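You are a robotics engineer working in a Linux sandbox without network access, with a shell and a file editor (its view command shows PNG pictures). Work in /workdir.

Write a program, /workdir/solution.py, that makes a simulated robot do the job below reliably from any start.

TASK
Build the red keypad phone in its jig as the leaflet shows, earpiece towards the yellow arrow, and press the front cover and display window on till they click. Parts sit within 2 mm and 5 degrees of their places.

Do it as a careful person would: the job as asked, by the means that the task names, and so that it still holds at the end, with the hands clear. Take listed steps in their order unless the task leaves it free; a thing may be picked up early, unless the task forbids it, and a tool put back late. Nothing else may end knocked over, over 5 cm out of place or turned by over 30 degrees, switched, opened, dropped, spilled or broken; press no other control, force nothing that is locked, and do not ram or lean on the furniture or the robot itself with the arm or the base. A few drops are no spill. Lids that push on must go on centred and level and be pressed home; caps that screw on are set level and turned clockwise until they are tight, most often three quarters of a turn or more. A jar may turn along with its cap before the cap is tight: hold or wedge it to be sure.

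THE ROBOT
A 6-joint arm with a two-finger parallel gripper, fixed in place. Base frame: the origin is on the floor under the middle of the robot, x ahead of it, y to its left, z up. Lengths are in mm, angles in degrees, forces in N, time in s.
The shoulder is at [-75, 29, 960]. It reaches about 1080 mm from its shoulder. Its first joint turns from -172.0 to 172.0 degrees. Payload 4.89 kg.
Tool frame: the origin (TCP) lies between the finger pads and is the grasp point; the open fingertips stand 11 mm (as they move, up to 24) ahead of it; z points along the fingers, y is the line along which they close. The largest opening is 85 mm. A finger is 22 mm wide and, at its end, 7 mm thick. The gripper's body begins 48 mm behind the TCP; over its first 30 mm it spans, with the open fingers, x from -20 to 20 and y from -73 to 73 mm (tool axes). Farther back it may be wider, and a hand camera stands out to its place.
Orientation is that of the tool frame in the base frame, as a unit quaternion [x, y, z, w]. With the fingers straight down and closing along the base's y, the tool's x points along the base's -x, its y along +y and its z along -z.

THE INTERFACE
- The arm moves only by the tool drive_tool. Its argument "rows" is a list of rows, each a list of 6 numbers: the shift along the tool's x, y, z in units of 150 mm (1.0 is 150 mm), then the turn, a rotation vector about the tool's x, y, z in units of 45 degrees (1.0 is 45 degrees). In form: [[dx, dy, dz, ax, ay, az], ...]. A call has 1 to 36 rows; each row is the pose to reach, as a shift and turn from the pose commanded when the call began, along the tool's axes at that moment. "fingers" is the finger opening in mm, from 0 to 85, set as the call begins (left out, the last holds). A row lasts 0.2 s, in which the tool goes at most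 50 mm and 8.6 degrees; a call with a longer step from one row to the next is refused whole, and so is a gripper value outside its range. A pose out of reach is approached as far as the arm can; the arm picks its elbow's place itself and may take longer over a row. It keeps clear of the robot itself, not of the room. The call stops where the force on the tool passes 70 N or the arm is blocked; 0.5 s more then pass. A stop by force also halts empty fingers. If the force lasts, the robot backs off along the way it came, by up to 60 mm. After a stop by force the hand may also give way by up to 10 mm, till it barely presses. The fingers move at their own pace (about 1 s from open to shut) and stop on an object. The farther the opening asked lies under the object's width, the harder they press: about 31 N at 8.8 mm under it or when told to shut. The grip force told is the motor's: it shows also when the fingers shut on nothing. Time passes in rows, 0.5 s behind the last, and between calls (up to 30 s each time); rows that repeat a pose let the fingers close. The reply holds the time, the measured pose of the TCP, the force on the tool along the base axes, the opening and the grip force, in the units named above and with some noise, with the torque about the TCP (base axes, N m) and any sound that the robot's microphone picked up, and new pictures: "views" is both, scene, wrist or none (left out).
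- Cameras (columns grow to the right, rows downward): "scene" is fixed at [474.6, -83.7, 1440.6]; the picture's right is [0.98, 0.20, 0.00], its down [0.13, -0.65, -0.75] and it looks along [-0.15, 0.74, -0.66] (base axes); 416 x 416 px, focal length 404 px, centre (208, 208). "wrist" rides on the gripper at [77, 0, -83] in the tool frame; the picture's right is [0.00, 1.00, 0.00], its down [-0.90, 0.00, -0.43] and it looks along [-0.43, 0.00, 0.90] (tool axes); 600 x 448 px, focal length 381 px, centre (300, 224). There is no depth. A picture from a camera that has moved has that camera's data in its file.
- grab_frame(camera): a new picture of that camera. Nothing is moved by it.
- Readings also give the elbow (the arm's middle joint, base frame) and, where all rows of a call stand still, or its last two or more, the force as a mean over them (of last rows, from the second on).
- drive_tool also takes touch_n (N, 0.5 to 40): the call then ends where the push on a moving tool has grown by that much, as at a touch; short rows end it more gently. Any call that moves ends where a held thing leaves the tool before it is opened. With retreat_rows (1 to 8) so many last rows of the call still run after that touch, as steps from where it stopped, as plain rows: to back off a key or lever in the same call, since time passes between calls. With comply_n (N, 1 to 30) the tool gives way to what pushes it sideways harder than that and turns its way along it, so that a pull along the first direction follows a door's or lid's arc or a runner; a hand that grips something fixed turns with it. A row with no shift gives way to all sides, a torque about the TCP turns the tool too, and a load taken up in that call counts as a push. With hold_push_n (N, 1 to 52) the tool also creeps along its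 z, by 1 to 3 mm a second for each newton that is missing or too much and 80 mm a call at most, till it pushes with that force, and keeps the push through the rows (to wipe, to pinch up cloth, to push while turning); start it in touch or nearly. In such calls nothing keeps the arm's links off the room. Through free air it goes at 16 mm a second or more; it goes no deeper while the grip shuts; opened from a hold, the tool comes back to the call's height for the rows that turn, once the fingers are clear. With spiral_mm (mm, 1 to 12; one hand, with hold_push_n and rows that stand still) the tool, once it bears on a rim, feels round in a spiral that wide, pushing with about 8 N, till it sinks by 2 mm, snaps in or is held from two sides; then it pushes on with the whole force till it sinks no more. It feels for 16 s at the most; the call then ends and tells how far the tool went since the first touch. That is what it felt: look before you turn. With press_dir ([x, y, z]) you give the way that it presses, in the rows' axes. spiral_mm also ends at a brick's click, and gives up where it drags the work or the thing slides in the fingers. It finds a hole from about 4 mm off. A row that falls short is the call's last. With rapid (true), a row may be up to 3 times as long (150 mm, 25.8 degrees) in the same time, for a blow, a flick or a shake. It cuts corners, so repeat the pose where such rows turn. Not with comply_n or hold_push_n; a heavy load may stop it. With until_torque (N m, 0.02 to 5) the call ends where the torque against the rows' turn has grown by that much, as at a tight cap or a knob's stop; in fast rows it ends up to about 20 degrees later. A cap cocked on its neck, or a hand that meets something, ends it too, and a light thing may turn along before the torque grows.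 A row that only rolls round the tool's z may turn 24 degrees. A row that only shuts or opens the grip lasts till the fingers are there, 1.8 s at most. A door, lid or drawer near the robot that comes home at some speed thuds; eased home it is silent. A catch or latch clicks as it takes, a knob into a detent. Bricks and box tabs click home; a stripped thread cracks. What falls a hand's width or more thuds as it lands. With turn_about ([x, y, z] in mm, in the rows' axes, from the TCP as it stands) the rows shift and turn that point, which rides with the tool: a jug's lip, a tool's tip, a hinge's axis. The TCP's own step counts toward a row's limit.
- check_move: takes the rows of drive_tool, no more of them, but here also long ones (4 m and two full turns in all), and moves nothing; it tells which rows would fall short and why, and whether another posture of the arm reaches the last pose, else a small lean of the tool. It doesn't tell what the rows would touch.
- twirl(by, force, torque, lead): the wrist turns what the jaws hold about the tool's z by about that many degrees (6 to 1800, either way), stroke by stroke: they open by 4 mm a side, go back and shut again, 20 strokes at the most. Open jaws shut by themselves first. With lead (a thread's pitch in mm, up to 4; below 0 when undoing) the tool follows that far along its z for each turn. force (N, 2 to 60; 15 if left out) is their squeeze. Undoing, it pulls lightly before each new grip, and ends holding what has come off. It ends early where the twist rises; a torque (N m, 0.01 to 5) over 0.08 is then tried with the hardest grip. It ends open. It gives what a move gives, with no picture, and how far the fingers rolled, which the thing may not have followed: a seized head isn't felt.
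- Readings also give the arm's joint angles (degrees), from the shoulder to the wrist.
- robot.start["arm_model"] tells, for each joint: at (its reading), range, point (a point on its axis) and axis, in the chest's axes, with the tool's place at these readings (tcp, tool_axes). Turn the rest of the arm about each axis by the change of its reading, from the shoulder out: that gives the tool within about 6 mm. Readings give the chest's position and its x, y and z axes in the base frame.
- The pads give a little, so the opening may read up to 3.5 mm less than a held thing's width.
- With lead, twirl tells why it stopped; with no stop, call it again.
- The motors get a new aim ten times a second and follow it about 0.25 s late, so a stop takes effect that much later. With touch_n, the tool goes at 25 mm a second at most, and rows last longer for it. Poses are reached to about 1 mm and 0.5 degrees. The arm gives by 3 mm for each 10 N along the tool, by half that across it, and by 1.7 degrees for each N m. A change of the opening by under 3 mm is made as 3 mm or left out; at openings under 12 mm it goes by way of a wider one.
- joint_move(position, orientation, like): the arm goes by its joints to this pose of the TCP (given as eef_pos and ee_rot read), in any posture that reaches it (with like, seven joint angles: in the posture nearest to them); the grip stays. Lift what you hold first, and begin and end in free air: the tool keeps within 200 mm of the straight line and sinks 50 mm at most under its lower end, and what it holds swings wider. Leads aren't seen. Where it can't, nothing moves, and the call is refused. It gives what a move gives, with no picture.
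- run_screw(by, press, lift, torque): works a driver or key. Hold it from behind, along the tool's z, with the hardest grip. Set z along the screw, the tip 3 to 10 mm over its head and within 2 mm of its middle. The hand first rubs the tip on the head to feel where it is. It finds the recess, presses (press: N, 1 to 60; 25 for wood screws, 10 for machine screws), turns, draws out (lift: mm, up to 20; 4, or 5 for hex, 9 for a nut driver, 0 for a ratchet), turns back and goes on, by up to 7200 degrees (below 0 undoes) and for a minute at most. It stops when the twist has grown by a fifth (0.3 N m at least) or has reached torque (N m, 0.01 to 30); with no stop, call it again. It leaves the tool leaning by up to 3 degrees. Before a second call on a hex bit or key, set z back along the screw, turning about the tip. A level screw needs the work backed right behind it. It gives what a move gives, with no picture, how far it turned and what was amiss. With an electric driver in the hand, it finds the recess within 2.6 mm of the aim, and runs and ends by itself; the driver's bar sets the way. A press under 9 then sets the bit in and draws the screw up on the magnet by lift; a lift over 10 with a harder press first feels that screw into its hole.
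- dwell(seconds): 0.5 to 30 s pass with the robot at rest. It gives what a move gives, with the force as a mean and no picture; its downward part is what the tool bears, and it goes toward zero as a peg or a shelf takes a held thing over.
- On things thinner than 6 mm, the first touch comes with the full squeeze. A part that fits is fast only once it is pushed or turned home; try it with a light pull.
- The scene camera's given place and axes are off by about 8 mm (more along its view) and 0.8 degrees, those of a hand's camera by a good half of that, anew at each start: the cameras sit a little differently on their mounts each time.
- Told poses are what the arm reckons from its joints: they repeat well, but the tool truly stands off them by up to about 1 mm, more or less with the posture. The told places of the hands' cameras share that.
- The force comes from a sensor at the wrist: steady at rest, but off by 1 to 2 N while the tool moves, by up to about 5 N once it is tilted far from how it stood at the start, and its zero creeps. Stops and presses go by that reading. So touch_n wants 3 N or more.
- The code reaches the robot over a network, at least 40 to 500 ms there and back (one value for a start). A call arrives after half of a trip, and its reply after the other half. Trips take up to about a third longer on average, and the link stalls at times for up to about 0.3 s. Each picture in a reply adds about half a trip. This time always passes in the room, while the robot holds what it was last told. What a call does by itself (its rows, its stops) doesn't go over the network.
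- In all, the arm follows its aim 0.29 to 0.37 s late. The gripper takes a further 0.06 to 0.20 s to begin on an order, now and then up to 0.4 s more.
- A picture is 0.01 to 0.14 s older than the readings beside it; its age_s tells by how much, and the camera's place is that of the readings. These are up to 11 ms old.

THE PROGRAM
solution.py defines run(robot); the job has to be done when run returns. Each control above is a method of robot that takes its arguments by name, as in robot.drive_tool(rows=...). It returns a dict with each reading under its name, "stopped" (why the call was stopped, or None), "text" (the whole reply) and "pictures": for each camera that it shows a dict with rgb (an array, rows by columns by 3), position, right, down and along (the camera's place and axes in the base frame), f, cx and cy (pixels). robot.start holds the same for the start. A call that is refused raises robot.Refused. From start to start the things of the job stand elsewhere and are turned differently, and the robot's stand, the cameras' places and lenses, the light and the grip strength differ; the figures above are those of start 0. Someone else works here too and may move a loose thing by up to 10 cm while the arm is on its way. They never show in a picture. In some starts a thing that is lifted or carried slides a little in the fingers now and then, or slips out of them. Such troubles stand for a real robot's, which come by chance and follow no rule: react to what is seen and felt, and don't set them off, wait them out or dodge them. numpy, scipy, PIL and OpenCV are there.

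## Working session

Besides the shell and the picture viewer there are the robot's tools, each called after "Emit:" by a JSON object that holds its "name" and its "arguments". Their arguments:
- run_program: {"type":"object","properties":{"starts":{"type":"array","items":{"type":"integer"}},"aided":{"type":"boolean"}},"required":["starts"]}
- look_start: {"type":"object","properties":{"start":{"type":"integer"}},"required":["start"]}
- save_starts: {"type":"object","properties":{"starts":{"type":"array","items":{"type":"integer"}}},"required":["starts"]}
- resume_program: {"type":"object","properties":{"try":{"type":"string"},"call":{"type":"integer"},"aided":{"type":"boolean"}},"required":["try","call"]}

Start 0 reads:
time_s: 0.0
eef_pos: [30.8, 507.8, 1054.9]
ee_rot: [0.0, 1.0, 0.0, -0.001]
ft_force: [0.0, 0.0, 0.0]
torque: [0.0, 0.0, 0.0]
width: 85.1
grip_force: 0.1
joint angles: [78.0, 1.2, 0.0, 101.8, 102.9, 90.0, 77.9]
elbow: [55.1, 9.9, 1384.9]
chest position: [-0.0, 0.1, 960.1]
chest axes: [[1.0, 0.0, 0.0], [0.0, 1.0, 0.0], [0.0, 0.0, 1.0]]
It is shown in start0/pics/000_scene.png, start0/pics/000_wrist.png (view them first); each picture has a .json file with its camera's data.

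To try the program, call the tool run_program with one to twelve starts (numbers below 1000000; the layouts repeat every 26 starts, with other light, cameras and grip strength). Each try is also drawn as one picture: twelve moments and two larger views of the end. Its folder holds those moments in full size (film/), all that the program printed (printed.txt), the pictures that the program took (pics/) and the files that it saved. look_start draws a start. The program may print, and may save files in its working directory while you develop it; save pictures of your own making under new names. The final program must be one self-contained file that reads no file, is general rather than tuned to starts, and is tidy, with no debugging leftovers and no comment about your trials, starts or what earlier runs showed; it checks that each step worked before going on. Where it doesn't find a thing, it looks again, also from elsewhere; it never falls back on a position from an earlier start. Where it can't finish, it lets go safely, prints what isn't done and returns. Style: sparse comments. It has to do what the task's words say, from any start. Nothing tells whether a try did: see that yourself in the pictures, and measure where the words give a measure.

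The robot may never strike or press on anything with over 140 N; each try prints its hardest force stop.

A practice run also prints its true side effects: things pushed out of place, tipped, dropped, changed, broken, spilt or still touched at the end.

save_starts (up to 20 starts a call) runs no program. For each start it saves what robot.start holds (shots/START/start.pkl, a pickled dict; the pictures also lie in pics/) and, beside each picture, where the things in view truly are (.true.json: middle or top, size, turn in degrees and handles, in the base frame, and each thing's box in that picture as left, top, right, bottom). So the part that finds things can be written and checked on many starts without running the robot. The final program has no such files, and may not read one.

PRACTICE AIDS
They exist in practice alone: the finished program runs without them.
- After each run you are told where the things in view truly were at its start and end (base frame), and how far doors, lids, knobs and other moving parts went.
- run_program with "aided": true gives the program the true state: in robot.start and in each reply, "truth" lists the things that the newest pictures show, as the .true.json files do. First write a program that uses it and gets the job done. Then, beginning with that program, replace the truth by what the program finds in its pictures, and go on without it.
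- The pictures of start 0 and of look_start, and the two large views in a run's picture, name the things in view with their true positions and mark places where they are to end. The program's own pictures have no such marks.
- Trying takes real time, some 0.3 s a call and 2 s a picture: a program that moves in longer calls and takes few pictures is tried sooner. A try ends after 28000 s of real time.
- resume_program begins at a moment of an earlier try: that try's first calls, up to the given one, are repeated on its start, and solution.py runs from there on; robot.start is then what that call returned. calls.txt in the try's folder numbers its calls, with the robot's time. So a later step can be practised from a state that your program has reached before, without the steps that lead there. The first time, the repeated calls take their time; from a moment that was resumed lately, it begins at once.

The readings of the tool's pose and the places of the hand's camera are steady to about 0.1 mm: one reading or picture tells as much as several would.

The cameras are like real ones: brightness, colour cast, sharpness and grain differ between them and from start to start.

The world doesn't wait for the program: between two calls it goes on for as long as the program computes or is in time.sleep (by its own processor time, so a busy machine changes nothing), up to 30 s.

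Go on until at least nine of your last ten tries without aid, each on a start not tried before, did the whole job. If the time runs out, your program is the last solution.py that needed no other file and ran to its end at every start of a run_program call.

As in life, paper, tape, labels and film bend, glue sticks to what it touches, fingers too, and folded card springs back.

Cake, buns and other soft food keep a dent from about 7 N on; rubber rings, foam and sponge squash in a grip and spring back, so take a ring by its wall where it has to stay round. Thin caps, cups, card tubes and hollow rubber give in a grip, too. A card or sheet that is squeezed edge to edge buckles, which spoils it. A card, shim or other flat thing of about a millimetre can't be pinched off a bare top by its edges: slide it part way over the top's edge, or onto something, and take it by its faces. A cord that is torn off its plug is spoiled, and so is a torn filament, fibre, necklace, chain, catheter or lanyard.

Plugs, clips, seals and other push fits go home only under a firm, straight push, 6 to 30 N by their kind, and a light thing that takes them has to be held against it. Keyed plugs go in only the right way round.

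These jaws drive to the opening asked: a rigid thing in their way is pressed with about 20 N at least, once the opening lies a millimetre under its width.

```bash
cd /workdir; ls -laR . | head -50; cat start0/pics/*.json; nproc; python3 -c "import numpy, scipy, cv2, PIL; print(numpy.__version__, scipy.__version__, cv2.__version__, PIL.__version__)"
```

```text
.:
total 16
drwxr-xr-x  4 agent agent 4096 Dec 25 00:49 .
drwxr-xr-x 22 root  root  4096 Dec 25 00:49 ..
drwxr-xr-x  2 agent agent 4096 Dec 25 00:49 pics
drwxr-xr-x  3 agent agent 4096 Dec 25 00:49 start0

./pics:
total 8
drwxr-xr-x 2 agent agent 4096 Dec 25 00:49 .
drwxr-xr-x 4 agent agent 4096 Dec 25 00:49 ..

./start0:
total 12
drwxr-xr-x 3 agent agent 4096 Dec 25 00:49 .
drwxr-xr-x 4 agent agent 4096 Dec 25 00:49 ..
drwxr-xr-x 2 agent agent 4096 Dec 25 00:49 pics

./start0/pics:
total 712
drwxr-xr-x 2 agent agent   4096 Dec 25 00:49 .
drwxr-xr-x 3 agent agent   4096 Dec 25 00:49 ..
-rw-r--r-- 1 agent agent    195 Jan  1  1970 000_scene.json
-rw-r--r-- 1 agent agent 354378 Jan  1  1970 000_scene.png
-rw-r--r-- 1 agent agent    194 Jan  1  1970 000_wrist.json
-rw-r--r-- 1 agent agent 353300 Jan  1  1970 000_wrist.png
{"position": [474.6, -83.7, 1440.6], "right": [0.9798, 0.2002, 0.0], "down": [0.1322, -0.6471, -0.7509], "along": [-0.1503, 0.7357, -0.6605], "f": 403.9, "cx": 208.0, "cy": 208.0, "age_s": 0.051}{"position": [-45.8, 507.9, 1138.4], "right": [-0.0001, 1.0, -0.0014], "down": [0.9033, 0.0007, 0.4291], "along": [0.4291, -0.0011, -0.9033], "f": 380.9, "cx": 300.0, "cy": 224.0, "age_s": 0.05}2
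2.3.5 1.16.1 4.12.0 12.3.0
```

View /workdir/start0/pics/000_scene.png

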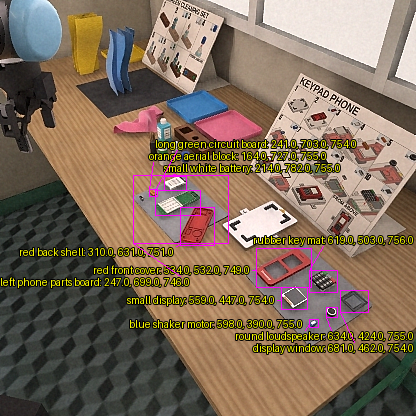

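View /workdir/start0/pics/000_wrist.png

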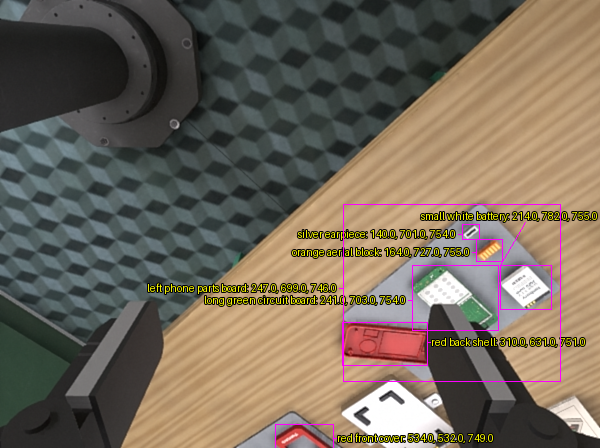

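Emit:
{"name": "save_starts", "arguments": {"starts": [0,1,2,3,4,5,6,7,8,9,10,11,12]}}

```text
shots/0: start.pkl, pics/000_scene.true.json, pics/000_wrist.true.json
shots/1: start.pkl, pics/000_scene.true.json, pics/000_wrist.true.json
shots/2: start.pkl, pics/000_scene.true.json, pics/000_wrist.true.json
shots/3: start.pkl, pics/000_scene.true.json, pics/000_wrist.true.json
shots/4: start.pkl, pics/000_scene.true.json, pics/000_wrist.true.json
shots/5: start.pkl, pics/000_scene.true.json, pics/000_wrist.true.json
shots/6: start.pkl, pics/000_scene.true.json, pics/000_wrist.true.json
shots/7: start.pkl, pics/000_scene.true.json, pics/000_wrist.true.json
shots/8: start.pkl, pics/000_scene.true.json, pics/000_wrist.true.json
shots/9: start.pkl, pics/000_scene.true.json, pics/000_wrist.true.json
shots/10: start.pkl, pics/000_scene.true.json, pics/000_wrist.true.json
shots/11: start.pkl, pics/000_scene.true.json, pics/000_wrist.true.json
shots/12: start.pkl, pics/000_scene.true.json, pics/000_wrist.true.json
```

Emit:
{"name": "look_start", "arguments": {"start": 1}}

```text
time_s: 0.0
eef_pos: [403.4, 472.5, 1047.1]
ee_rot: [0.0, 1.0, 0.0, 0.002]
ft_force: [0.0, 0.0, 0.0]
torque: [0.0, 0.0, 0.0]
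width: 85.1
grip_force: 0.0
joint angles: [40.7, 11.7, 0.0, 91.2, 103.0, 90.1, 40.8]
elbow: [119.9, 61.2, 1376.0]
chest position: [0.1, -0.1, 960.0]
chest axes: [[1.0, 0.0004, 0.0], [-0.0004, 1.0, 0.0], [0.0, 0.0, 1.0]]
pictures: runs/002_start1/pics/000_scene.png, runs/002_start1/pics/000_wrist.png
```

```bash
cd /workdir; cat shots/0/pics/000_scene.true.json; echo; cat shots/0/pics/000_wrist.true.json; echo; python3 -c "
import pickle
s=pickle.load(open('shots/0/start.pkl','rb'))
for k,v in s.items():
    if k!='pictures': print(k,':',v)
    else:
        for c,p in v.items(): print(c,{a:(b if a!='rgb' else b.shape) for a,b in p.items()})
"
```

```text
{"time_s": 0.0, "things": [{"name": "red back shell", "centre": [310.0, 631.0, 751.0], "size": [54.0, 126.0, 13.0], "yaw": 174.0, "tilt": 0, "foot_top_z": [745.0, 758.0], "box": [180, 207, 214, 245]}, {"name": "small white battery", "centre": [214.0, 782.0, 755.0], "size": [36.0, 52.0, 6.0], "yaw": -42.0, "tilt": 0, "foot_top_z": [752.0, 757.0], "box": [164, 176, 186, 190]}, {"name": "round loudspeaker", "centre": [634.0, 424.0, 755.0], "size": [20.0, 20.0, 6.0], "yaw": -47.0, "tilt": 0, "foot_top_z": [752.0, 757.0], "box": [326, 307, 337, 317]}, {"name": "orange aerial block", "centre": [164.0, 727.0, 755.0], "size": [26.0, 11.0, 6.0], "yaw": -42.0, "tilt": 0, "foot_top_z": [752.0, 757.0], "box": [149, 189, 157, 196]}, {"name": "blue shaker motor", "centre": [598.0, 390.0, 755.0], "size": [9.0, 16.0, 6.0], "yaw": -47.0, "tilt": 0, "foot_top_z": [752.0, 757.0], "box": [309, 319, 318, 327]}, {"name": "long green circuit board", "centre": [241.0, 703.0, 754.0], "size": [48.0, 119.0, 4.0], "yaw": -42.0, "tilt": 0, "foot_top_z": [752.0, 756.0], "box": [155, 190, 200, 215]}, {"name": "small display", "centre": [559.0, 447.0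, 754.0], "size": [38.0, 40.0, 4.0], "yaw": -47.0, "tilt": 0, "foot_top_z": [752.0, 756.0], "box": [281, 287, 307, 309]}, {"name": "silver earpiece", "centre": [140.0, 701.0, 754.0], "size": [16.0, 8.0, 4.0], "yaw": -42.0, "tilt": 0, "foot_top_z": [752.0, 756.0]}, {"name": "rubber key mat", "centre": [619.0, 503.0, 756.0], "size": [42.0, 44.0, 8.0], "yaw": -47.0, "tilt": 0, "foot_top_z": [752.0, 760.0], "box": [309, 270, 337, 292]}, {"name": "red front cover", "centre": [534.0, 532.0, 749.0], "size": [54.0, 126.0, 9.0], "yaw": -47.0, "tilt": 0, "foot_top_z": [745.0, 754.0], "box": [256, 248, 311, 287]}, {"name": "display window", "centre": [681.0, 462.0, 754.0], "size": [40.0, 42.0, 3.0], "yaw": -47.0, "tilt": 0, "foot_top_z": [752.0, 755.0], "box": [340, 290, 368, 312]}, {"name": "left phone parts board", "centre": [247.0, 699.0, 746.0], "size": [220.0, 170.0, 12.0], "yaw": -42.0, "tilt": 0, "foot_top_z": [740.0, 752.0], "box": [133, 175, 228, 243]}]}
{"time_s": 0.0, "things": [{"name": "red back shell", "centre": [310.0, 631.0, 751.0], "size": [54.0, 126.0, 13.0], "yaw": 174.0, "tilt": 0, "foot_top_z": [745.0, 758.0], "box": [342, 322, 427, 365]}, {"name": "small white battery", "centre": [214.0, 782.0, 755.0], "size": [36.0, 52.0, 6.0], "yaw": -42.0, "tilt": 0, "foot_top_z": [752.0, 757.0], "box": [500, 265, 551, 309]}, {"name": "round loudspeaker", "centre": [634.0, 424.0, 755.0], "size": [20.0, 20.0, 6.0], "yaw": -47.0, "tilt": 0, "foot_top_z": [752.0, 757.0]}, {"name": "orange aerial block", "centre": [164.0, 727.0, 755.0], "size": [26.0, 11.0, 6.0], "yaw": -42.0, "tilt": 0, "foot_top_z": [752.0, 757.0], "box": [476, 239, 502, 261]}, {"name": "blue shaker motor", "centre": [598.0, 390.0, 755.0], "size": [9.0, 16.0, 6.0], "yaw": -47.0, "tilt": 0, "foot_top_z": [752.0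, 757.0]}, {"name": "long green circuit board", "centre": [241.0, 703.0, 754.0], "size": [48.0, 119.0, 4.0], "yaw": -42.0, "tilt": 0, "foot_top_z": [752.0, 756.0], "box": [412, 265, 498, 330]}, {"name": "small display", "centre": [559.0, 447.0, 754.0], "size": [38.0, 40.0, 4.0], "yaw": -47.0, "tilt": 0, "foot_top_z": [752.0, 756.0]}, {"name": "silver earpiece", "centre": [140.0, 701.0, 754.0], "size": [16.0, 8.0, 4.0], "yaw": -42.0, "tilt": 0, "foot_top_z": [752.0, 756.0], "box": [462, 224, 479, 239]}, {"name": "rubber key mat", "centre": [619.0, 503.0, 756.0], "size": [42.0, 44.0, 8.0], "yaw": -47.0, "tilt": 0, "foot_top_z": [752.0, 760.0]}, {"name": "red front cover", "centre": [534.0, 532.0, 749.0], "size": [54.0, 126.0, 9.0], "yaw": -47.0, "tilt": 0, "foot_top_z": [745.0, 754.0], "box": [275, 424, 333, 448]}, {"name": "display window", "centre": [681.0, 462.0, 754.0], "size": [40.0, 42.0, 3.0], "yaw": -47.0, "tilt": 0, "foot_top_z": [752.0, 755.0]}, {"name": "left phone parts board", "centre": [247.0, 699.0, 746.0], "size": [220.0, 170.0, 12.0], "yaw": -42.0, "tilt": 0, "foot_top_z": [740.0, 752.0], "box": [343, 204, 560, 381]}]}
stopped : None
text : time_s: 0.0
eef_pos: [30.8, 507.8, 1054.9]
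ee_rot: [0.0, 1.0, 0.0, -0.001]
ft_force: [0.0, 0.0, 0.0]
torque: [0.0, 0.0, 0.0]
width: 85.1
grip_force: 0.1
joint angles: [78.0, 1.2, 0.0, 101.8, 102.9, 90.0, 77.9]
elbow: [55.1, 9.9, 1384.9]
chest position: [-0.0, 0.1, 960.1]
chest axes: [[1.0, 0.0, 0.0], [0.0, 1.0, 0.0], [0.0, 0.0, 1.0]]
time_s : 0.0
eef_pos : [30.8, 507.8, 1054.9]
ee_rot : [0.0, 1.0, 0.0, -0.001]
ft_force : [0.0, 0.0, 0.0]
torque : [0.0, 0.0, 0.0]
width : 85.1
grip_force : 0.1
joint angles : [78.0, 1.2, 0.0, 101.8, 102.9, 90.0, 77.9]
elbow : [55.1, 9.9, 1384.9]
chest position : [-0.0, 0.1, 960.1]
chest axes : [[1.0, 0.0, 0.0], [0.0, 1.0, 0.0], [0.0, 0.0, 1.0]]
scene {'position': array([ 474.6,  -83.7, 1440.6]), 'right': array([0.9798, 0.2002, 0.    ]), 'down': array([ 0.1322, -0.6471, -0.7509]), 'along': array([-0.1503,  0.7357, -0.6605]), 'f': 403.9, 'cx': 208.0, 'cy': 208.0, 'age_s': 0.051, 'rgb': (416, 416, 3)}
wrist {'position': array([ -45.8,  507.9, 1138.4]), 'right': array([-1.0e-04,  1.0e+00, -1.4e-03]), 'down': array([9.033e-01, 7.000e-04, 4.291e-01]), 'along': array([ 0.4291, -0.0011, -0.9033]), 'f': 380.9, 'cx': 300.0, 'cy': 224.0, 'age_s': 0.05, 'rgb': (448, 600, 3)}
arm_model : {'at': [77.98, 1.19, 0.0, 101.75, 102.89, 89.96, 77.94], 'range': [[-170.0, 170.0], [-95.0, 112.0], [0.0, 0.0], [2.0, 164.0], [-66.0, 273.0], [-170.0, 170.0], [-175.0, 175.0]], 'point': [[60.0, 0.0, 0.0], [-75.0, 28.7, 0.0], [-75.0, 28.7, 0.0], [55.0, 10.1, 424.9], [134.5, 383.8, 337.1], [10.3, 410.2, 337.1], [31.0, 507.9, 237.0]], 'axis': [[0.0, 0.0, 1.0], [-0.9781, 0.2082, 0.0], [0.0, 0.0, 0.0], [-0.9781, 0.2082, 0.0], [0.9781, -0.2082, 0.0], [-0.2082, -0.9781, 0.001], [-0.0009, -0.0008, -1.0]], 'slides': [False, False, False, False, False, False, False], 'tcp': [30.9, 507.8, 95.0], 'tool_axes': [[-1.0, -0.0007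, 0.0009], [-0.0007, 1.0, -0.0008], [-0.0009, -0.0008, -1.0]]}
```

```bash
cd /workdir; python3 -c "
from PIL import Image
import pickle
W=Image.new('RGB',(416*4,416*3))
for i in range(12):
    s=pickle.load(open(f'shots/{i}/start.pkl','rb'))
    W.paste(Image.fromarray(s['pictures']['scene']['rgb']),(416*(i%4),416*(i//4)))
W.save('pics/scenes.png')
W=Image.new('RGB',(600*3,448*4))
for i in range(12):
    s=pickle.load(open(f'shots/{i}/start.pkl','rb'))
    W.paste(Image.fromarray(s['pictures']['wrist']['rgb']),(600*(i%3),448*(i//3)))
W.save('pics/wrists.png')
"
```

```text
(no output)
```

View /workdir/pics/scenes.png

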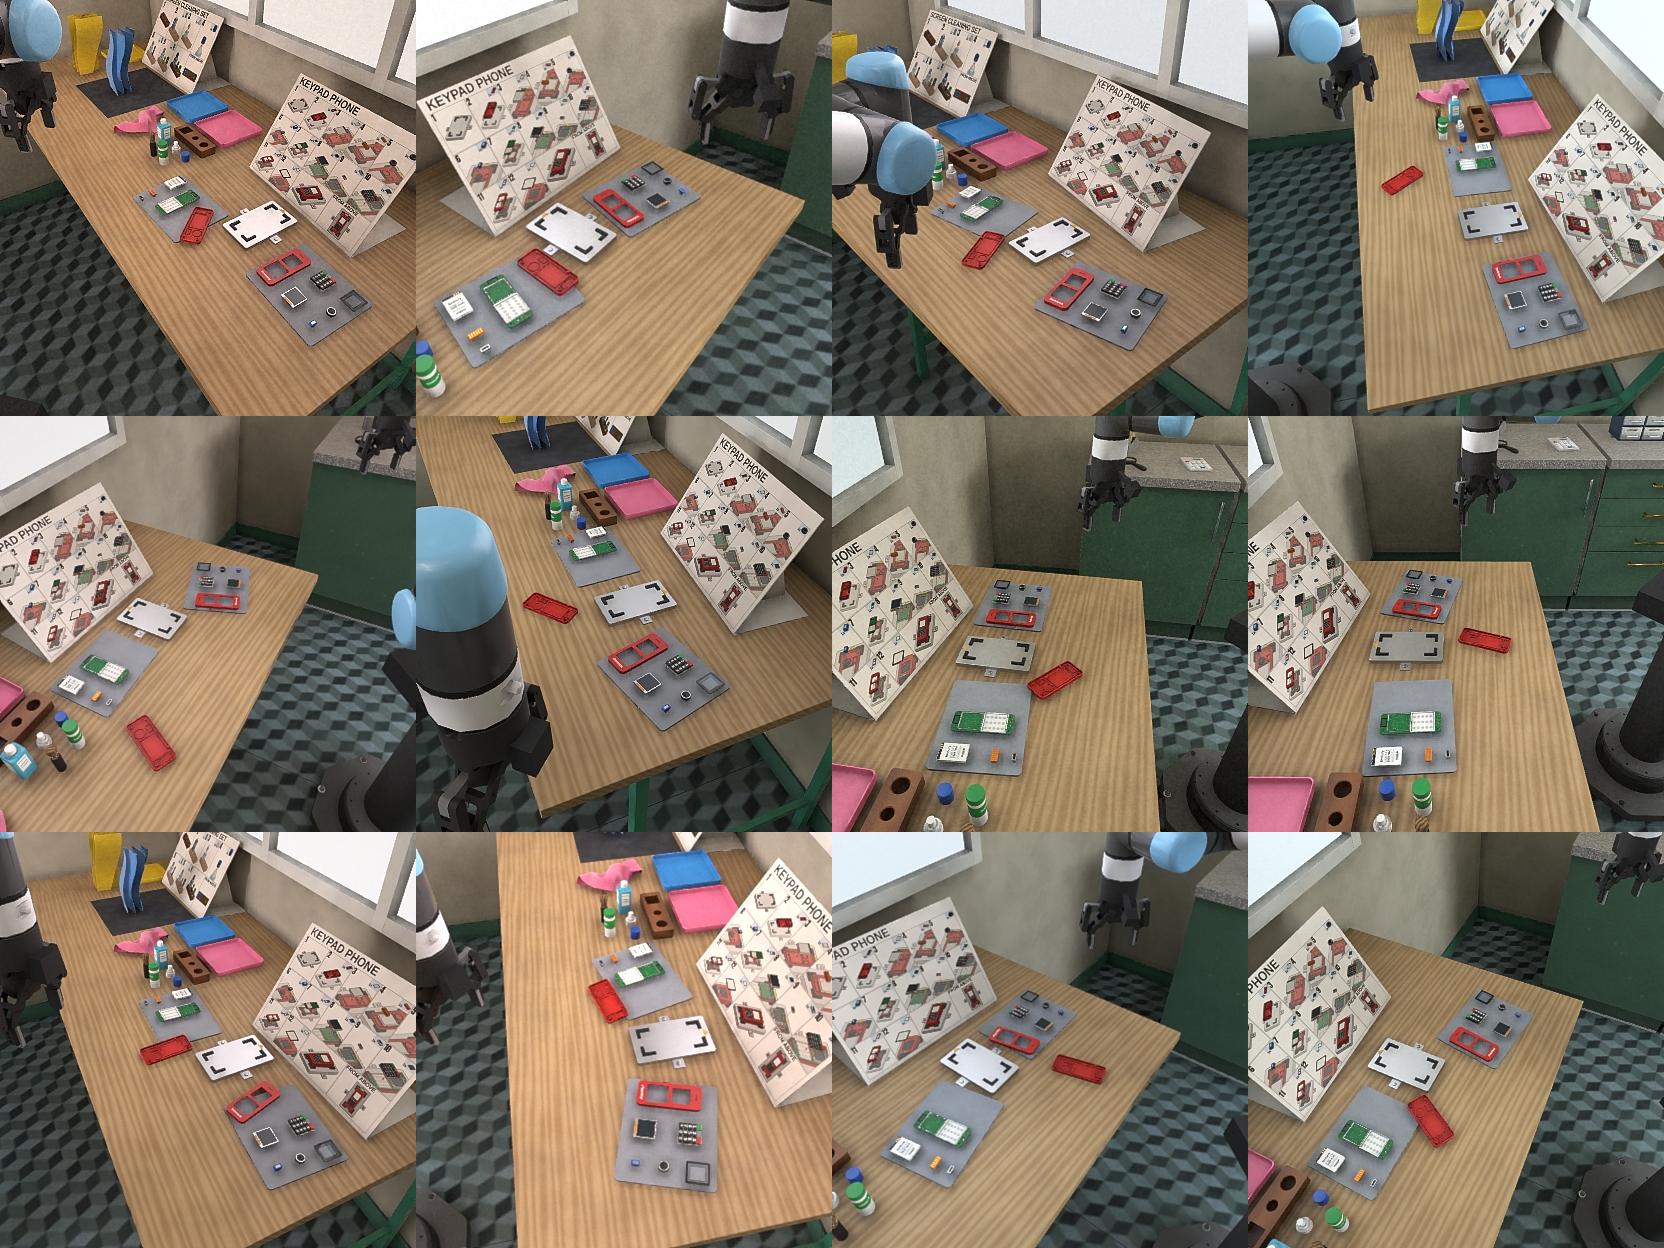

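View /workdir/pics/wrists.png

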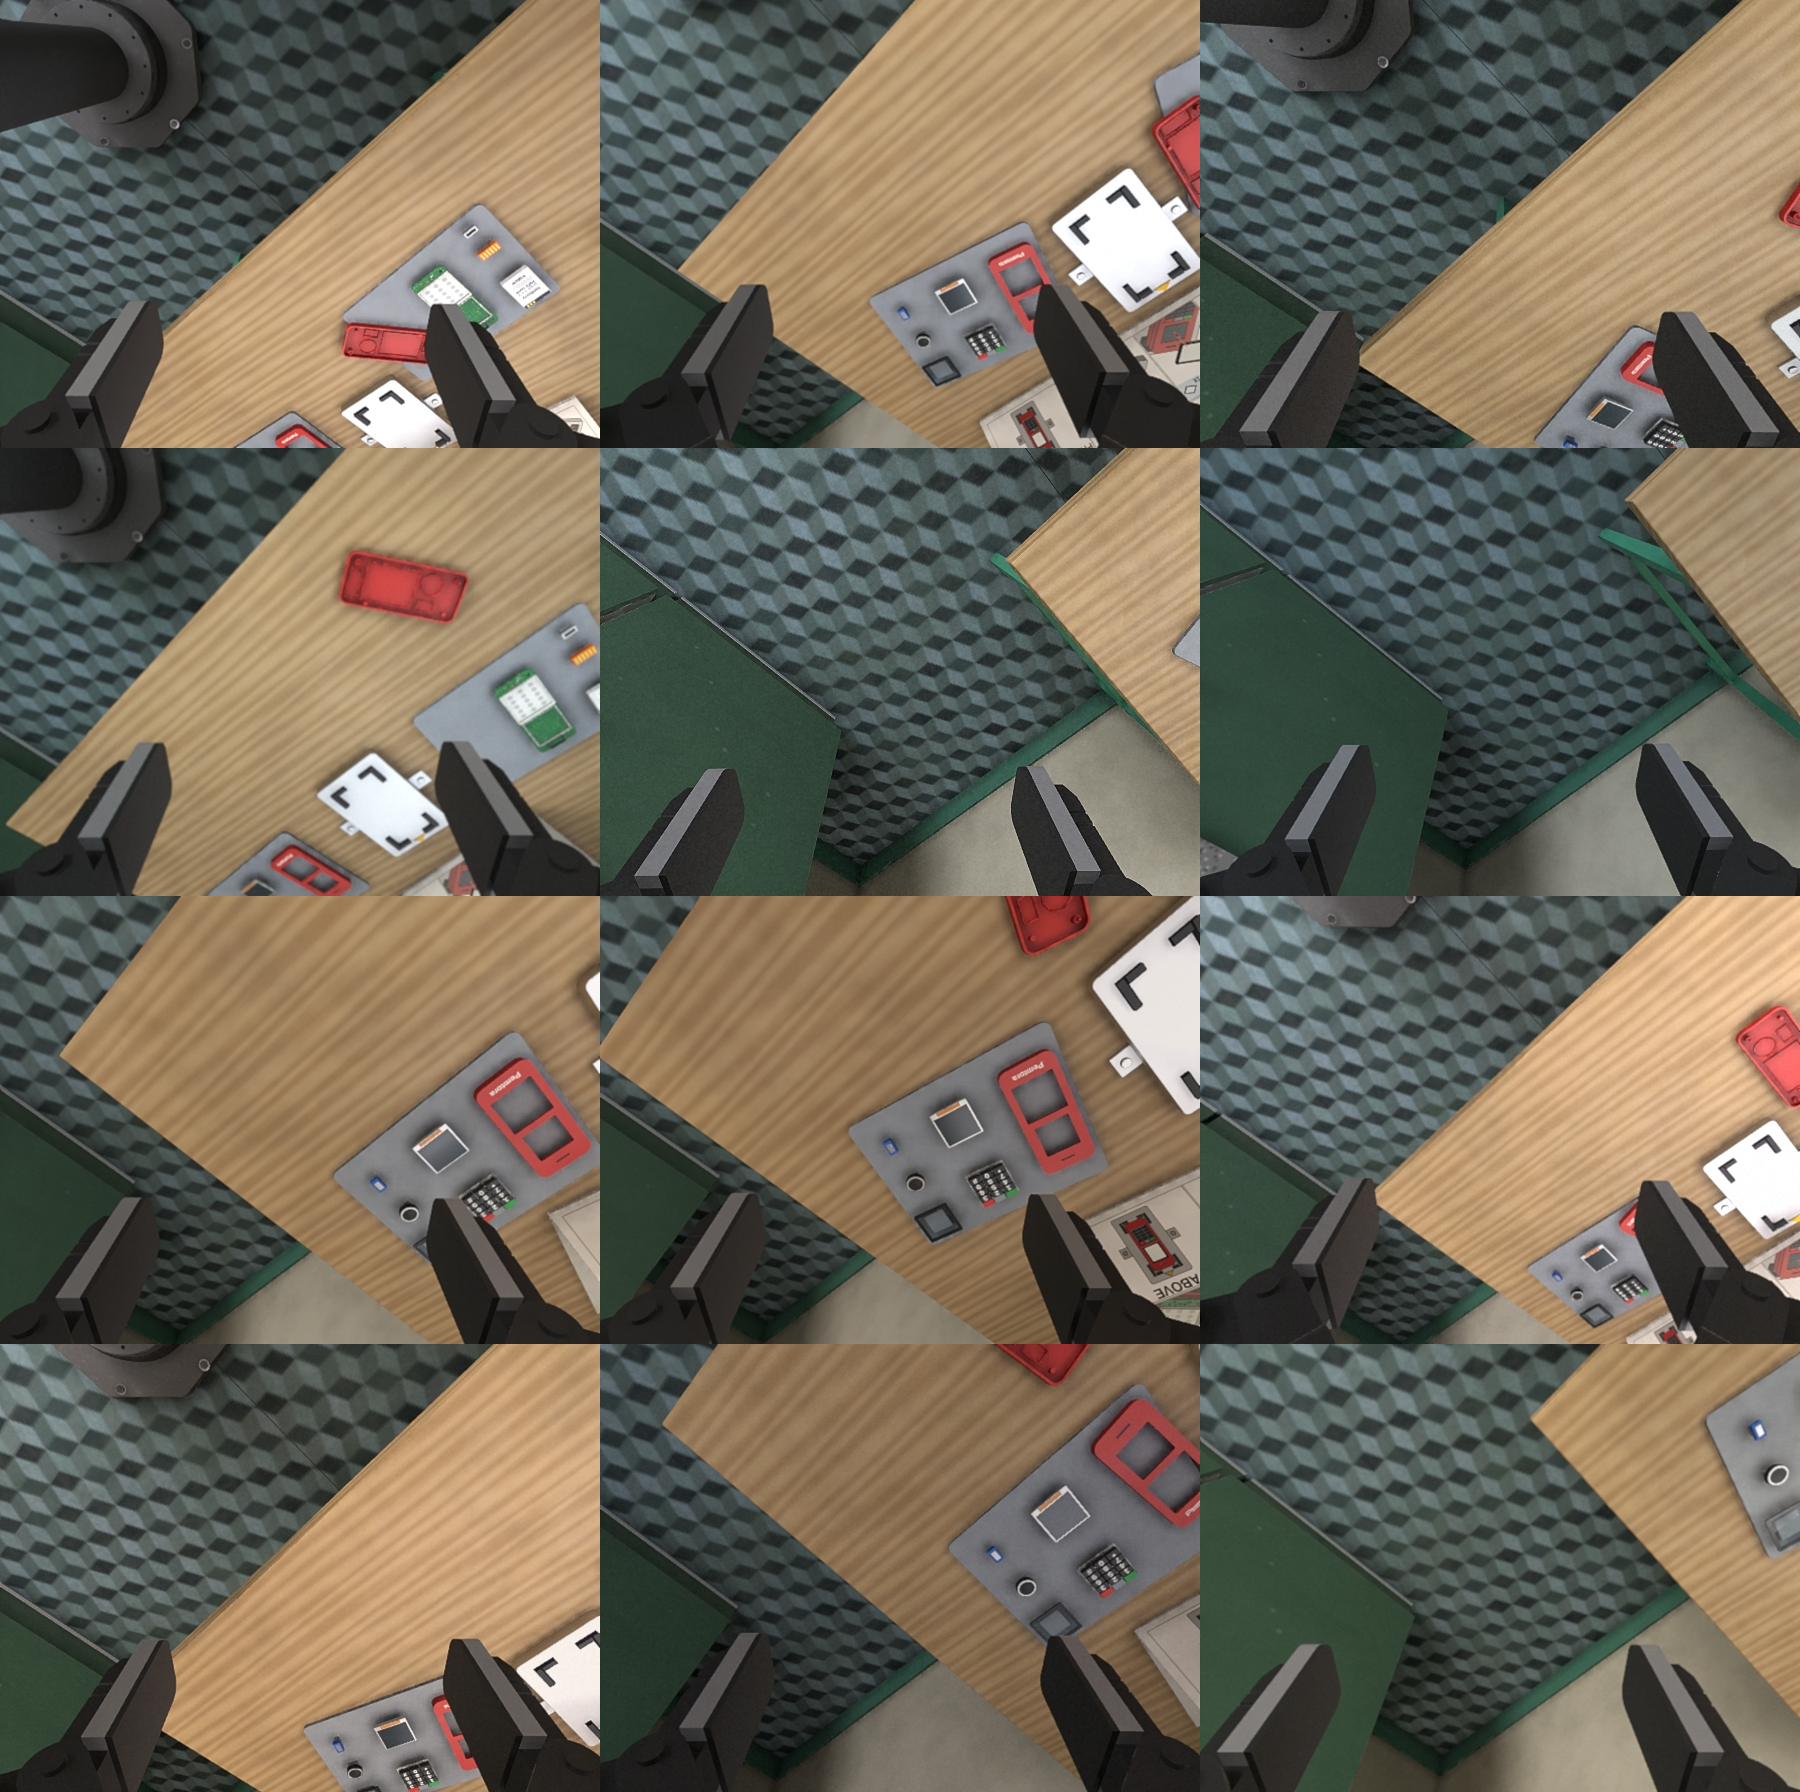

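Emit:
{"name": "save_starts", "arguments": {"starts": [13,14,15,16,17,18,19,20,21,22,23,24,25]}}

```text
shots/13: start.pkl, pics/000_scene.true.json, pics/000_wrist.true.json
shots/14: start.pkl, pics/000_scene.true.json, pics/000_wrist.true.json
shots/15: start.pkl, pics/000_scene.true.json, pics/000_wrist.true.json
shots/16: start.pkl, pics/000_scene.true.json, pics/000_wrist.true.json
shots/17: start.pkl, pics/000_scene.true.json, pics/000_wrist.true.json
shots/18: start.pkl, pics/000_scene.true.json, pics/000_wrist.true.json
shots/19: start.pkl, pics/000_scene.true.json, pics/000_wrist.true.json
shots/20: start.pkl, pics/000_scene.true.json, pics/000_wrist.true.json
shots/21: start.pkl, pics/000_scene.true.json, pics/000_wrist.true.json
shots/22: start.pkl, pics/000_scene.true.json, pics/000_wrist.true.json
shots/23: start.pkl, pics/000_scene.true.json, pics/000_wrist.true.json
shots/24: start.pkl, pics/000_scene.true.json, pics/000_wrist.true.json
shots/25: start.pkl, pics/000_scene.true.json, pics/000_wrist.true.json
```

```bash
cd /workdir; cat > tab.py <<'E'
import json,pickle,numpy as np
names=set()
for i in range(26):
    T={}
    for c in('scene','wrist'):
        for t in json.load(open(f'shots/{i}/pics/000_{c}.true.json'))['things']:
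            T[t['name']]=t
    names|=set(T)
    s=pickle.load(open(f'shots/{i}/start.pkl','rb'))
    def f(n):
        if n not in T: return '-'
        t=T[n];return '%4d %4d %3d/%4d'%(*t['centre'],t['yaw'])
    print(i,[int(x) for x in s['eef_pos']],'sh',f('red back shell'),'|pcb',f('long green circuit board'),'|cov',f('red front cover'),'|mat',f('rubber key mat'),'f',s['pictures']['wrist']['f'],'ch',s['chest position'][2], [int(x) for x in s['pictures']['scene']['position']])
print(names)
E
python3 tab.py
```

```text
0 [30, 507, 1054] sh  310  631 751/ 174 |pcb  241  703 754/ -42 |cov  534  532 749/ -47 |mat  619  503 756/ -47 f 380.9 ch 960.1 [474, -83, 1440]
1 [403, 472, 1047] sh  433  786 751/ -48 |pcb  371  860 754/ -59 |cov  598  629 749/ -59 |mat  675  583 756/ -59 f 380.9 ch 960.0 [-174, 721, 1424]
2 [184, 438, 985] sh  250  756 750/ 163 |pcb  218  922 754/ -31 |cov  448  635 749/ -28 |mat  538  636 756/ -28 f 380.9 ch 959.9 [462, -277, 1513]
3 [120, 585, 1051] sh  133  691 746/ -11 |pcb  279  863 754/ -48 |cov  563  602 749/ -42 |mat  651  581 756/ -42 f 380.9 ch 960.0 [713, 98, 1526]
4 [559, -28, 1053] sh  142  708 746/ -70 |pcb  360  777 754/ -44 |cov  510  437 749/ -25 |mat  600  443 756/ -25 f 380.9 ch 959.8 [-288, 704, 1507]
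5 [645, 2, 1064] sh  362  576 746/  82 |pcb  365  811 754/ -45 |cov  602  513 749/ -31 |mat  692  509 756/ -31 f 380.9 ch 960.0 [846, -189, 1524]
6 [454, 306, 988] sh  285  569 749/   5 |pcb  269  758 754/ -40 |cov  527  528 749/ -45 |mat  614  502 756/ -45 f 380.9 ch 960.1 [-198, 972, 1382]
7 [487, 411, 995] sh  355  513 746/ -64 |pcb  290  801 754/ -41 |cov  562  556 749/ -59 |mat  640  511 756/ -59 f 380.9 ch 960.1 [-101, 1059, 1397]
8 [326, 381, 1077] sh  370  704 750/ 137 |pcb  341  850 754/ -48 |cov  619  614 749/ -30 |mat  728  581 756/ -48 f 380.9 ch 960.1 [715, 14, 1457]
9 [279, 379, 989] sh  321  719 749/  58 |pcb  338  830 754/ -32 |cov  569  575 749/ -64 |mat  643  523 756/ -64 f 380.9 ch 959.9 [749, 148, 1511]
10 [513, 307, 1009] sh  384  394 746/ -31 |pcb  260  716 754/ -34 |cov  501  536 749/ 145 |mat  602  512 756/ -45 f 380.9 ch 960.2 [-263, 604, 1509]
11 [552, 95, 1043] sh  300  657 750/ -75 |pcb  304  805 754/ -47 |cov  466  484 749/ -54 |mat  547  446 756/ -54 f 380.9 ch 959.8 [-113, 741, 1593]
12 [203, 534, 1027] sh  361  630 746/  61 |pcb  229  850 754/ -29 |cov  511  686 749/ -43 |mat  599  664 756/ -43 f 380.9 ch 960.0 [-656, 929, 1479]
13 [512, 369, 1013] sh  416  738 751/ 128 |pcb  324  754 754/ -35 |cov  562  465 749/ -60 |mat  638  417 756/ -60 f 380.9 ch 959.8 [-272, 612, 1388]
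14 [77, 442, 1078] sh  111  741 746/-137 |pcb  327  874 754/ -43 |cov  530  578 749/ -27 |mat  620  580 756/ -27 f 380.9 ch 960.2 [505, -119, 1372]
15 [304, 324, 1045] sh  184  617 751/ -74 |pcb  190  740 754/ -57 |cov  363  456 749/ -15 |mat  451  477 756/ -15 f 380.9 ch 960.2 [-321, 827, 1341]
16 [56, 471, 985] sh  224  753 746/  36 |pcb  368  849 754/ -48 |cov  585  600 749/ -46 |mat  671  574 756/ -46 f 380.9 ch 959.9 [-100, 761, 1574]
17 [532, 240, 1003] sh  310  736 749/  21 |pcb  327  879 754/ -30 |cov  499  595 749/ -33 |mat  589  587 756/ -33 f 380.9 ch 959.9 [649, 140, 1594]
18 [118, 470, 1028] sh  384  577 746/-125 |pcb  343  841 754/ -43 |cov  589  559 749/ -42 |mat  676  537 756/ -42 f 380.9 ch 960.0 [661, -52, 1411]
19 [59, 599, 1073] sh   66  694 746/  52 |pcb  275  858 754/ -43 |cov  506  582 749/ -73 |mat  571  519 756/ -73 f 380.9 ch 960.1 [702, -82, 1361]
20 [514, 156, 1075] sh  240  780 751/ -46 |pcb  183  839 754/ -46 |cov  400  582 749/ -79 |mat  458  513 756/ -79 f 380.9 ch 960.3 [820, -36, 1409]
21 [356, 401, 989] sh  249  805 751/ 163 |pcb  217  915 754/ -39 |cov  454  671 749/ -70 |mat  521  612 756/ -70 f 380.9 ch 960.0 [-295, 850, 1403]
22 [-46, 473, 1004] sh  212  618 746/ 129 |pcb  144  861 754/ -38 |cov  404  629 749/ 130 |mat  495  572 756/ -44 f 380.9 ch 960.1 [313, 39, 1541]
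23 [508, 357, 1064] sh  208  695 751/ 140 |pcb  129  751 754/ -27 |cov  408  554 749/ -49 |mat  492  523 756/ -49 f 380.9 ch 959.9 [-684, 829, 1501]
24 [473, 233, 1071] sh  242  561 746/ -53 |pcb  284  849 754/ -43 |cov  482  548 749/ -55 |mat  563  508 756/ -55 f 380.9 ch 960.0 [-581, 822, 1664]
25 [51, 480, 1064] sh  375  572 746/ 128 |pcb  300  777 754/ -61 |cov  551  600 748/ 114 |mat  646  502 756/ -69 f 380.9 ch 960.1 [-176, 799, 1477]
{'right phone parts board', 'silver earpiece', 'small display', 'blue shaker motor', 'display window', 'orange aerial block', 'green swab tube', 'red back shell', 'small white battery', 'red front cover', 'left phone parts board', 'long green circuit board', 'round loudspeaker', 'rubber key mat'}
```

```bash
cd /workdir; cat > bp.py <<'E'
import pickle,numpy as np
s=pickle.load(open('shots/0/start.pkl','rb'))
p=s['pictures']['scene']
def ray(u,v): return p['along']+p['right']*(u-p['cx'])/p['f']+p['down']*(v-p['cy'])/p['f']
def bp(u,v,z):
    d=ray(u,v); return p['position']+d*(z-p['position'][2])/d[2]
for uv in [(249,168),(352,257),(260,224)]: print(bp(*uv,740))
from PIL import Image
Image.fromarray(p['rgb']).crop((100,60,416,360)).resize((1264,1200),Image.LANCZOS).save('pics/a.png')
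E
python3 bp.py; cat shots/*/pics/*.true.json | tr '}' '\n' | grep -E "swab|right phone" | head -5
```

```text
[398.18217351 896.56440344 740.        ]
[675.06805901 595.4370001  740.        ]
[455.39724129 663.17859396 740.        ]
, {"name": "right phone parts board", "centre": [639.0, 570.0, 746.0], "size": [214.0, 180.0, 12.0], "yaw": -59.0, "tilt": 0, "foot_top_z": [740.0, 752.0], "box": [166, 162, 285, 238]
, {"name": "right phone parts board", "centre": [639.0, 570.0, 746.0], "size": [214.0, 180.0, 12.0], "yaw": -59.0, "tilt": 0, "foot_top_z": [740.0, 752.0], "box": [270, 221, 458, 387]
, {"name": "right phone parts board", "centre": [571.0, 490.0, 746.0], "size": [214.0, 180.0, 12.0], "yaw": -45.0, "tilt": 0, "foot_top_z": [740.0, 752.0], "box": [146, 159, 245, 228]
, {"name": "right phone parts board", "centre": [571.0, 490.0, 746.0], "size": [214.0, 180.0, 12.0], "yaw": -45.0, "tilt": 0, "foot_top_z": [740.0, 752.0], "box": [348, 40, 600, 303]
, {"name": "right phone parts board", "centre": [513.0, 429.0, 746.0], "size": [214.0, 180.0, 12.0], "yaw": -54.0, "tilt": 0, "foot_top_z": [740.0, 752.0], "box": [190, 158, 285, 237]
```

View /workdir/pics/a.png

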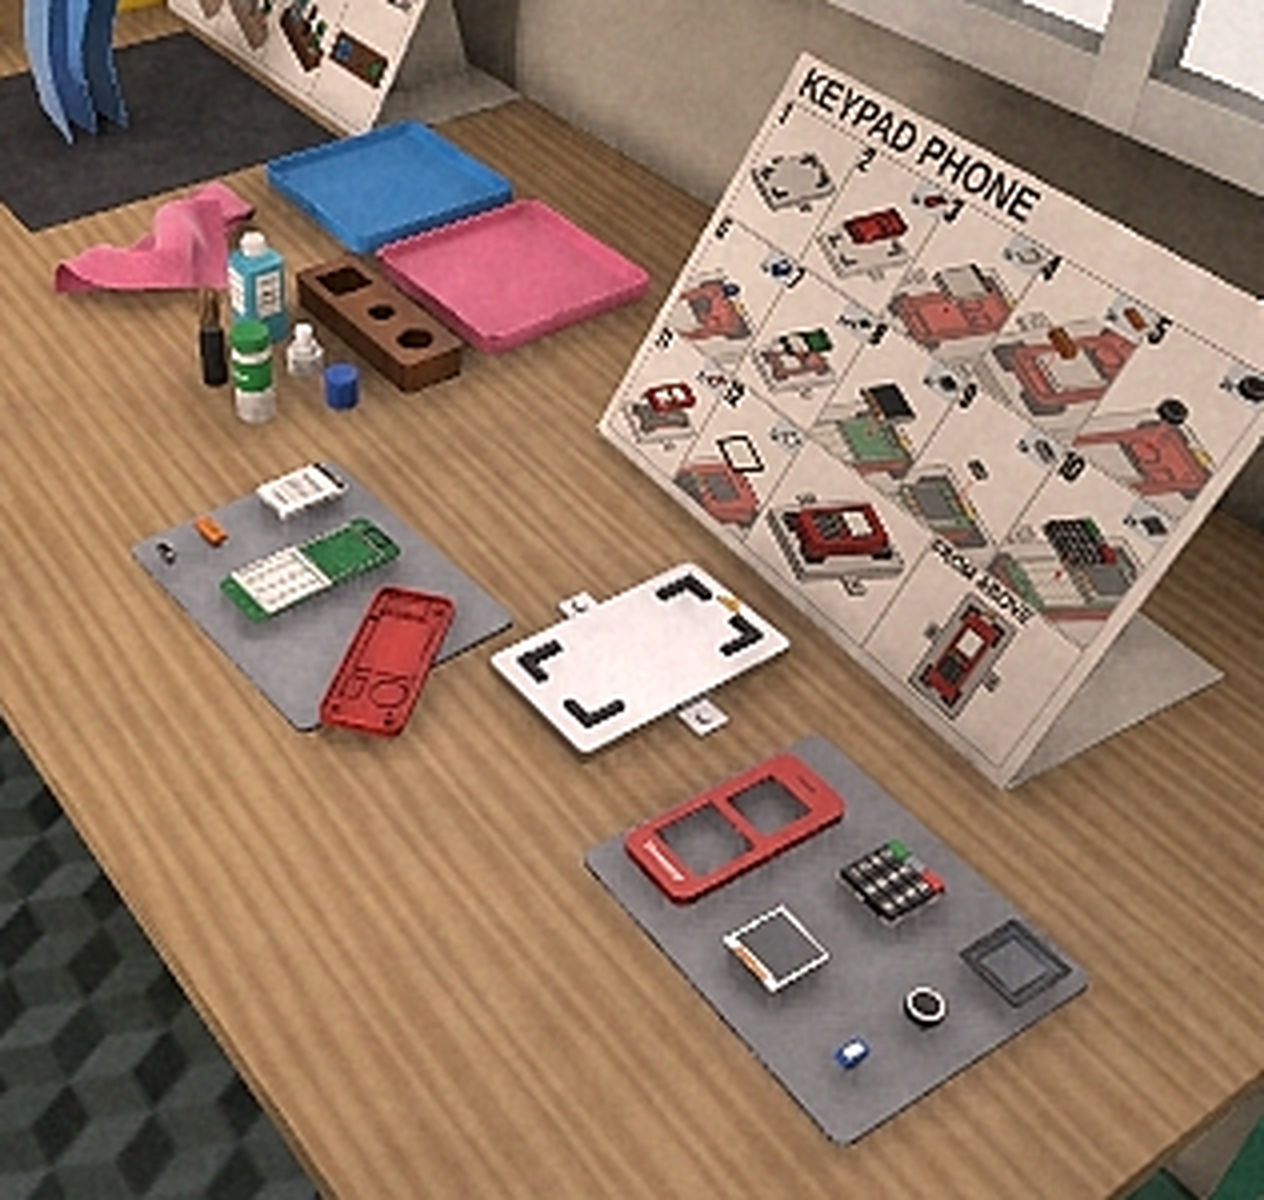

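```bash
cd /workdir; mkdir -p dev; cat > dev/base.py <<'E'
import numpy as np, cv2, pickle, json
from scipy.spatial.transform import Rotation as Rot

def down(yaw, lean=0.0):
    """Tool axes with the fingers down and the tool's x along the heading yaw; lean tips z about the tool's y."""
    a = np.radians(yaw)
    R = np.array([[np.cos(a), np.sin(a), 0], [np.sin(a), -np.cos(a), 0], [0, 0, -1]])
    return R @ Rot.from_euler('y', lean, degrees=True).as_matrix()

CAM = np.array([77., 0, -83])
class Arm:
    def __init__(s, robot):
        s.r = robot; s.take(robot.start); s.log = []
    def take(s, rep):
        s.last = rep
        s.p = np.array(rep['eef_pos'], float); s.R = Rot.from_quat(rep['ee_rot']).as_matrix()
        return rep
    def go(s, p, R=None, step=45., hold=0, **kw):
        p = np.array(p, float); R = s.R if R is None else R
        d = s.R.T @ (p - s.p); w = Rot.from_matrix(s.R.T @ R).as_rotvec(degrees=True)
        n = int(max(1, np.ceil(np.linalg.norm(d) / step), np.ceil(np.linalg.norm(w) / 8.)))
        rows = [list(np.r_[d * k / n / 150, w * k / n / 45]) for k in range(1, n + 1)]
        rows += [rows[-1]] * hold
        return s.take(s.r.drive_tool(rows=[[float(x) for x in r] for r in rows], **kw))
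    def snap(s, name):
        rep = s.r.grab_frame(camera='wrist')
        pic = rep['pictures']['wrist']
        d = dict(pic); d['p'] = s.p; d['R'] = s.R; d['truth'] = rep.get('truth'); d['width']=s.last['width']
        pickle.dump(d, open(name + '.pkl', 'wb'))
        return pic
E
cat > dev/e1.py <<'E'
def run(robot):
    a = Arm(robot)
    print(robot.start.keys()); print(robot.start.get('truth'))
    A = np.array([398., 897, 740]); B = np.array([675., 595, 740])
    u = (B - A) / np.linalg.norm(B - A); back = np.array([-u[1], u[0], 0])
    yaw = np.degrees(np.arctan2(-back[1], -back[0]))
    up = back * np.sin(np.radians(28)) + np.array([0, 0, 1]) * np.cos(np.radians(28))
    a.go([300, 550, 1080], down(yaw))
    print(a.last['text'])
    a.go([400, 600, 1050], down(yaw), hold=2); a.snap('over')
    R = down(yaw, -35)
    al = R @ np.array([-.43, 0, .9])
    print(al)
    k = 0
    for h in (215, 130, 60):
        for s_ in ((70, 205, 340) if h != 130 else (340, 205, 70)):
            tgt = A + u * s_ + up * h
            p = tgt - al * 190 - R @ CAM
            a.go(p, R, hold=2); print(a.last['stopped'], p, a.p)
            a.snap('leaf%d_%d' % (h, s_))
    a.go([400, 600, 1000], down(yaw))
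    R = down(yaw, 25.4)
    for n, t, d in [('jig', (450, 660), 240), ('shell', (310, 631), 190), ('pcb', (241, 703), 190), ('left', (175, 740), 190), ('cover', (534, 532), 190), ('mat', (590, 475), 190), ('right', (635, 430), 190)]:
        p = np.array([*t, 750 + d]) - R @ CAM
        a.go(p, R, hold=2); print(a.last['stopped'], p, a.p)
        a.snap(n)
    a.go(a.p + [0, 0, 100])
E
cat dev/base.py dev/e1.py > solution.py
```

```text
(no output)
```

Emit:
{"name": "run_program", "arguments": {"starts": [0], "aided": true}}

```text
start 0: the program ran to its end; ended at 51 s after 37 calls; force stops 0; side effects: none; picture: runs/004_start0/film.png
truly, at the start (base frame, mm): red back shell middle [310.0, 631.0, 751.0], turned 174.0 degrees; small white battery middle [214.0, 782.0, 755.0], turned -42.0 degrees; round loudspeaker middle [634.0, 424.0, 755.0], turned -47.0 degrees; orange aerial block middle [164.0, 727.0, 755.0], turned -42.0 degrees; blue shaker motor middle [598.0, 390.0, 755.0], turned -47.0 degrees; long green circuit board middle [241.0, 703.0, 754.0], turned -42.0 degrees; small display middle [559.0, 447.0, 754.0], turned -47.0 degrees; silver earpiece middle [140.0, 701.0, 754.0], turned -42.0 degrees; rubber key mat middle [619.0, 503.0, 756.0], turned -47.0 degrees; red front cover middle [534.0, 532.0, 749.0], turned -47.0 degrees; display window middle [681.0, 462.0, 754.0], turned -47.0 degrees; left phone parts board middle [247.0, 699.0, 746.0], turned -42.0 degrees
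truly, at the end (base frame, mm): round loudspeaker middle [634.0, 424.0, 755.0], turned -47.0 degrees; blue shaker motor middle [598.0, 390.0, 755.0], turned -47.0 degrees; small display middle [559.0, 447.0, 754.0], turned -47.0 degrees; rubber key mat middle [619.0, 503.0, 756.0], turned -47.0 degrees; red front cover middle [534.0, 532.0, 749.0], turned -47.0 degrees; display window middle [681.0, 462.0, 754.0], turned -47.0 degrees; right phone parts board middle [587.0, 482.0, 746.0], turned -47.0 degrees; keypad phone leaflet middle [622.0, 815.0, 873.0], turned -49.0 degrees
centre': [241.0, 703.0, 754.0], 'size': [48.0, 119.0, 4.0], 'yaw': -42.0, 'tilt': 0, 'foot_top_z': [752.0, 756.0]}, {'name': 'small display', 'centre': [559.0, 447.0, 754.0], 'size': [38.0, 40.0, 4.0], 'yaw': -47.0, 'tilt': 0, 'foot_top_z': [752.0, 756.0]}, {'name': 'silver earpiece', 'centre': [140.0, 701.0, 754.0], 'size': [16.0, 8.0, 4.0], 'yaw': -42.0, 'tilt': 0, 'foot_top_z': [752.0, 756.0]}, {'name': 'rubber key mat', 'centre': [619.0, 503.0, 756.0], 'size': [42.0, 44.0, 8.0], 'yaw': -47.0, 'tilt': 0, 'foot_top_z': [752.0, 760.0]}, {'name': 'red front cover', 'centre': [534.0, 532.0, 749.0], 'size': [54.0, 126.0, 9.0], 'yaw': -47.0, 'tilt': 0, 'foot_top_z': [745.0, 754.0]}, {'name': 'display window', 'centre': [681.0, 462.0, 754.0], 'size': [40.0, 42.0, 3.0], 'yaw': -47.0, 'tilt': 0, 'foot_top_z': [752.0, 755.0]}, {'name': 'left phone parts board', 'centre': [247.0, 699.0, 746.0], 'size': [220.0, 170.0, 12.0], 'yaw': -42.0, 'tilt': 0, 'foot_top_z': [740.0, 752.0]}]
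time_s: 2.4
eef_pos: [300.2, 550.2, 1080.3]
ee_rot: [-0.363, 0.932, -0.001, 0.0]
ft_force: [-0.5, 0.3, -0.2]
torque: [-0.04, -0.07, -0.01]
width: 85.1
grip_force: 0.0
joint angles: [53.6, 13.2, 0.0, 84.3, 97.3, 90.1, 10.9]
elbow: [112.1, 82.0, 1373.9]
joints allow a turn about the tool's z of: [160.0, -180.0]
chest position: [-0.0, 0.1, 960.1]
chest axes: [[1.0, -0.0001, 0.0], [0.0001, 1.0, 0.0], [0.0, 0.0, 1.0]]
[ 0.64000862  0.58702778 -0.49059897]
None [479.66671474 876.92032988 999.22330311] [ 479.   877.1 1000.1]
None [570.91937084 777.43187449 999.22330311] [571.4 777.5 999.9]
None [662.17202694 677.94341911 999.22330311] [662.  678.3 998.9]
None [632.76391543 650.96975392 924.17275772] [633.1 650.4 924.5]
None [541.51125933 750.4582093  924.17275772] [541.7 751.5 923.4]
None [450.25860323 849.94666469 924.17275772] [450.  849.3 924.4]
None [426.04015846 827.73305806 862.36642622] [426.3 828.2 862.9]
None [517.29281456 728.24460268 862.36642622] [517.1 728.  862. ]
None [608.54547066 628.75614729 862.36642622] [608.5 628.2 862.9]
None [475.02333739 682.95186906 881.99516542] [473.7 681.7 881.7]
None [335.02333739 653.95186906 831.99516542] [335.7 654.8 832.9]
None [266.02333739 725.95186906 831.99516542] [266.1 726.9 831.7]
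None [200.02333739 762.95186906 831.99516542] [200.5 762.8 832. ]
None [559.02333739 554.95186906 831.99516542] [558.9 556.3 830.2]
None [615.02333739 497.95186906 831.99516542] [615.6 497.5 832.8]
None [660.02333739 452.95186906 831.99516542] [659.9 453.2 832. ]
```

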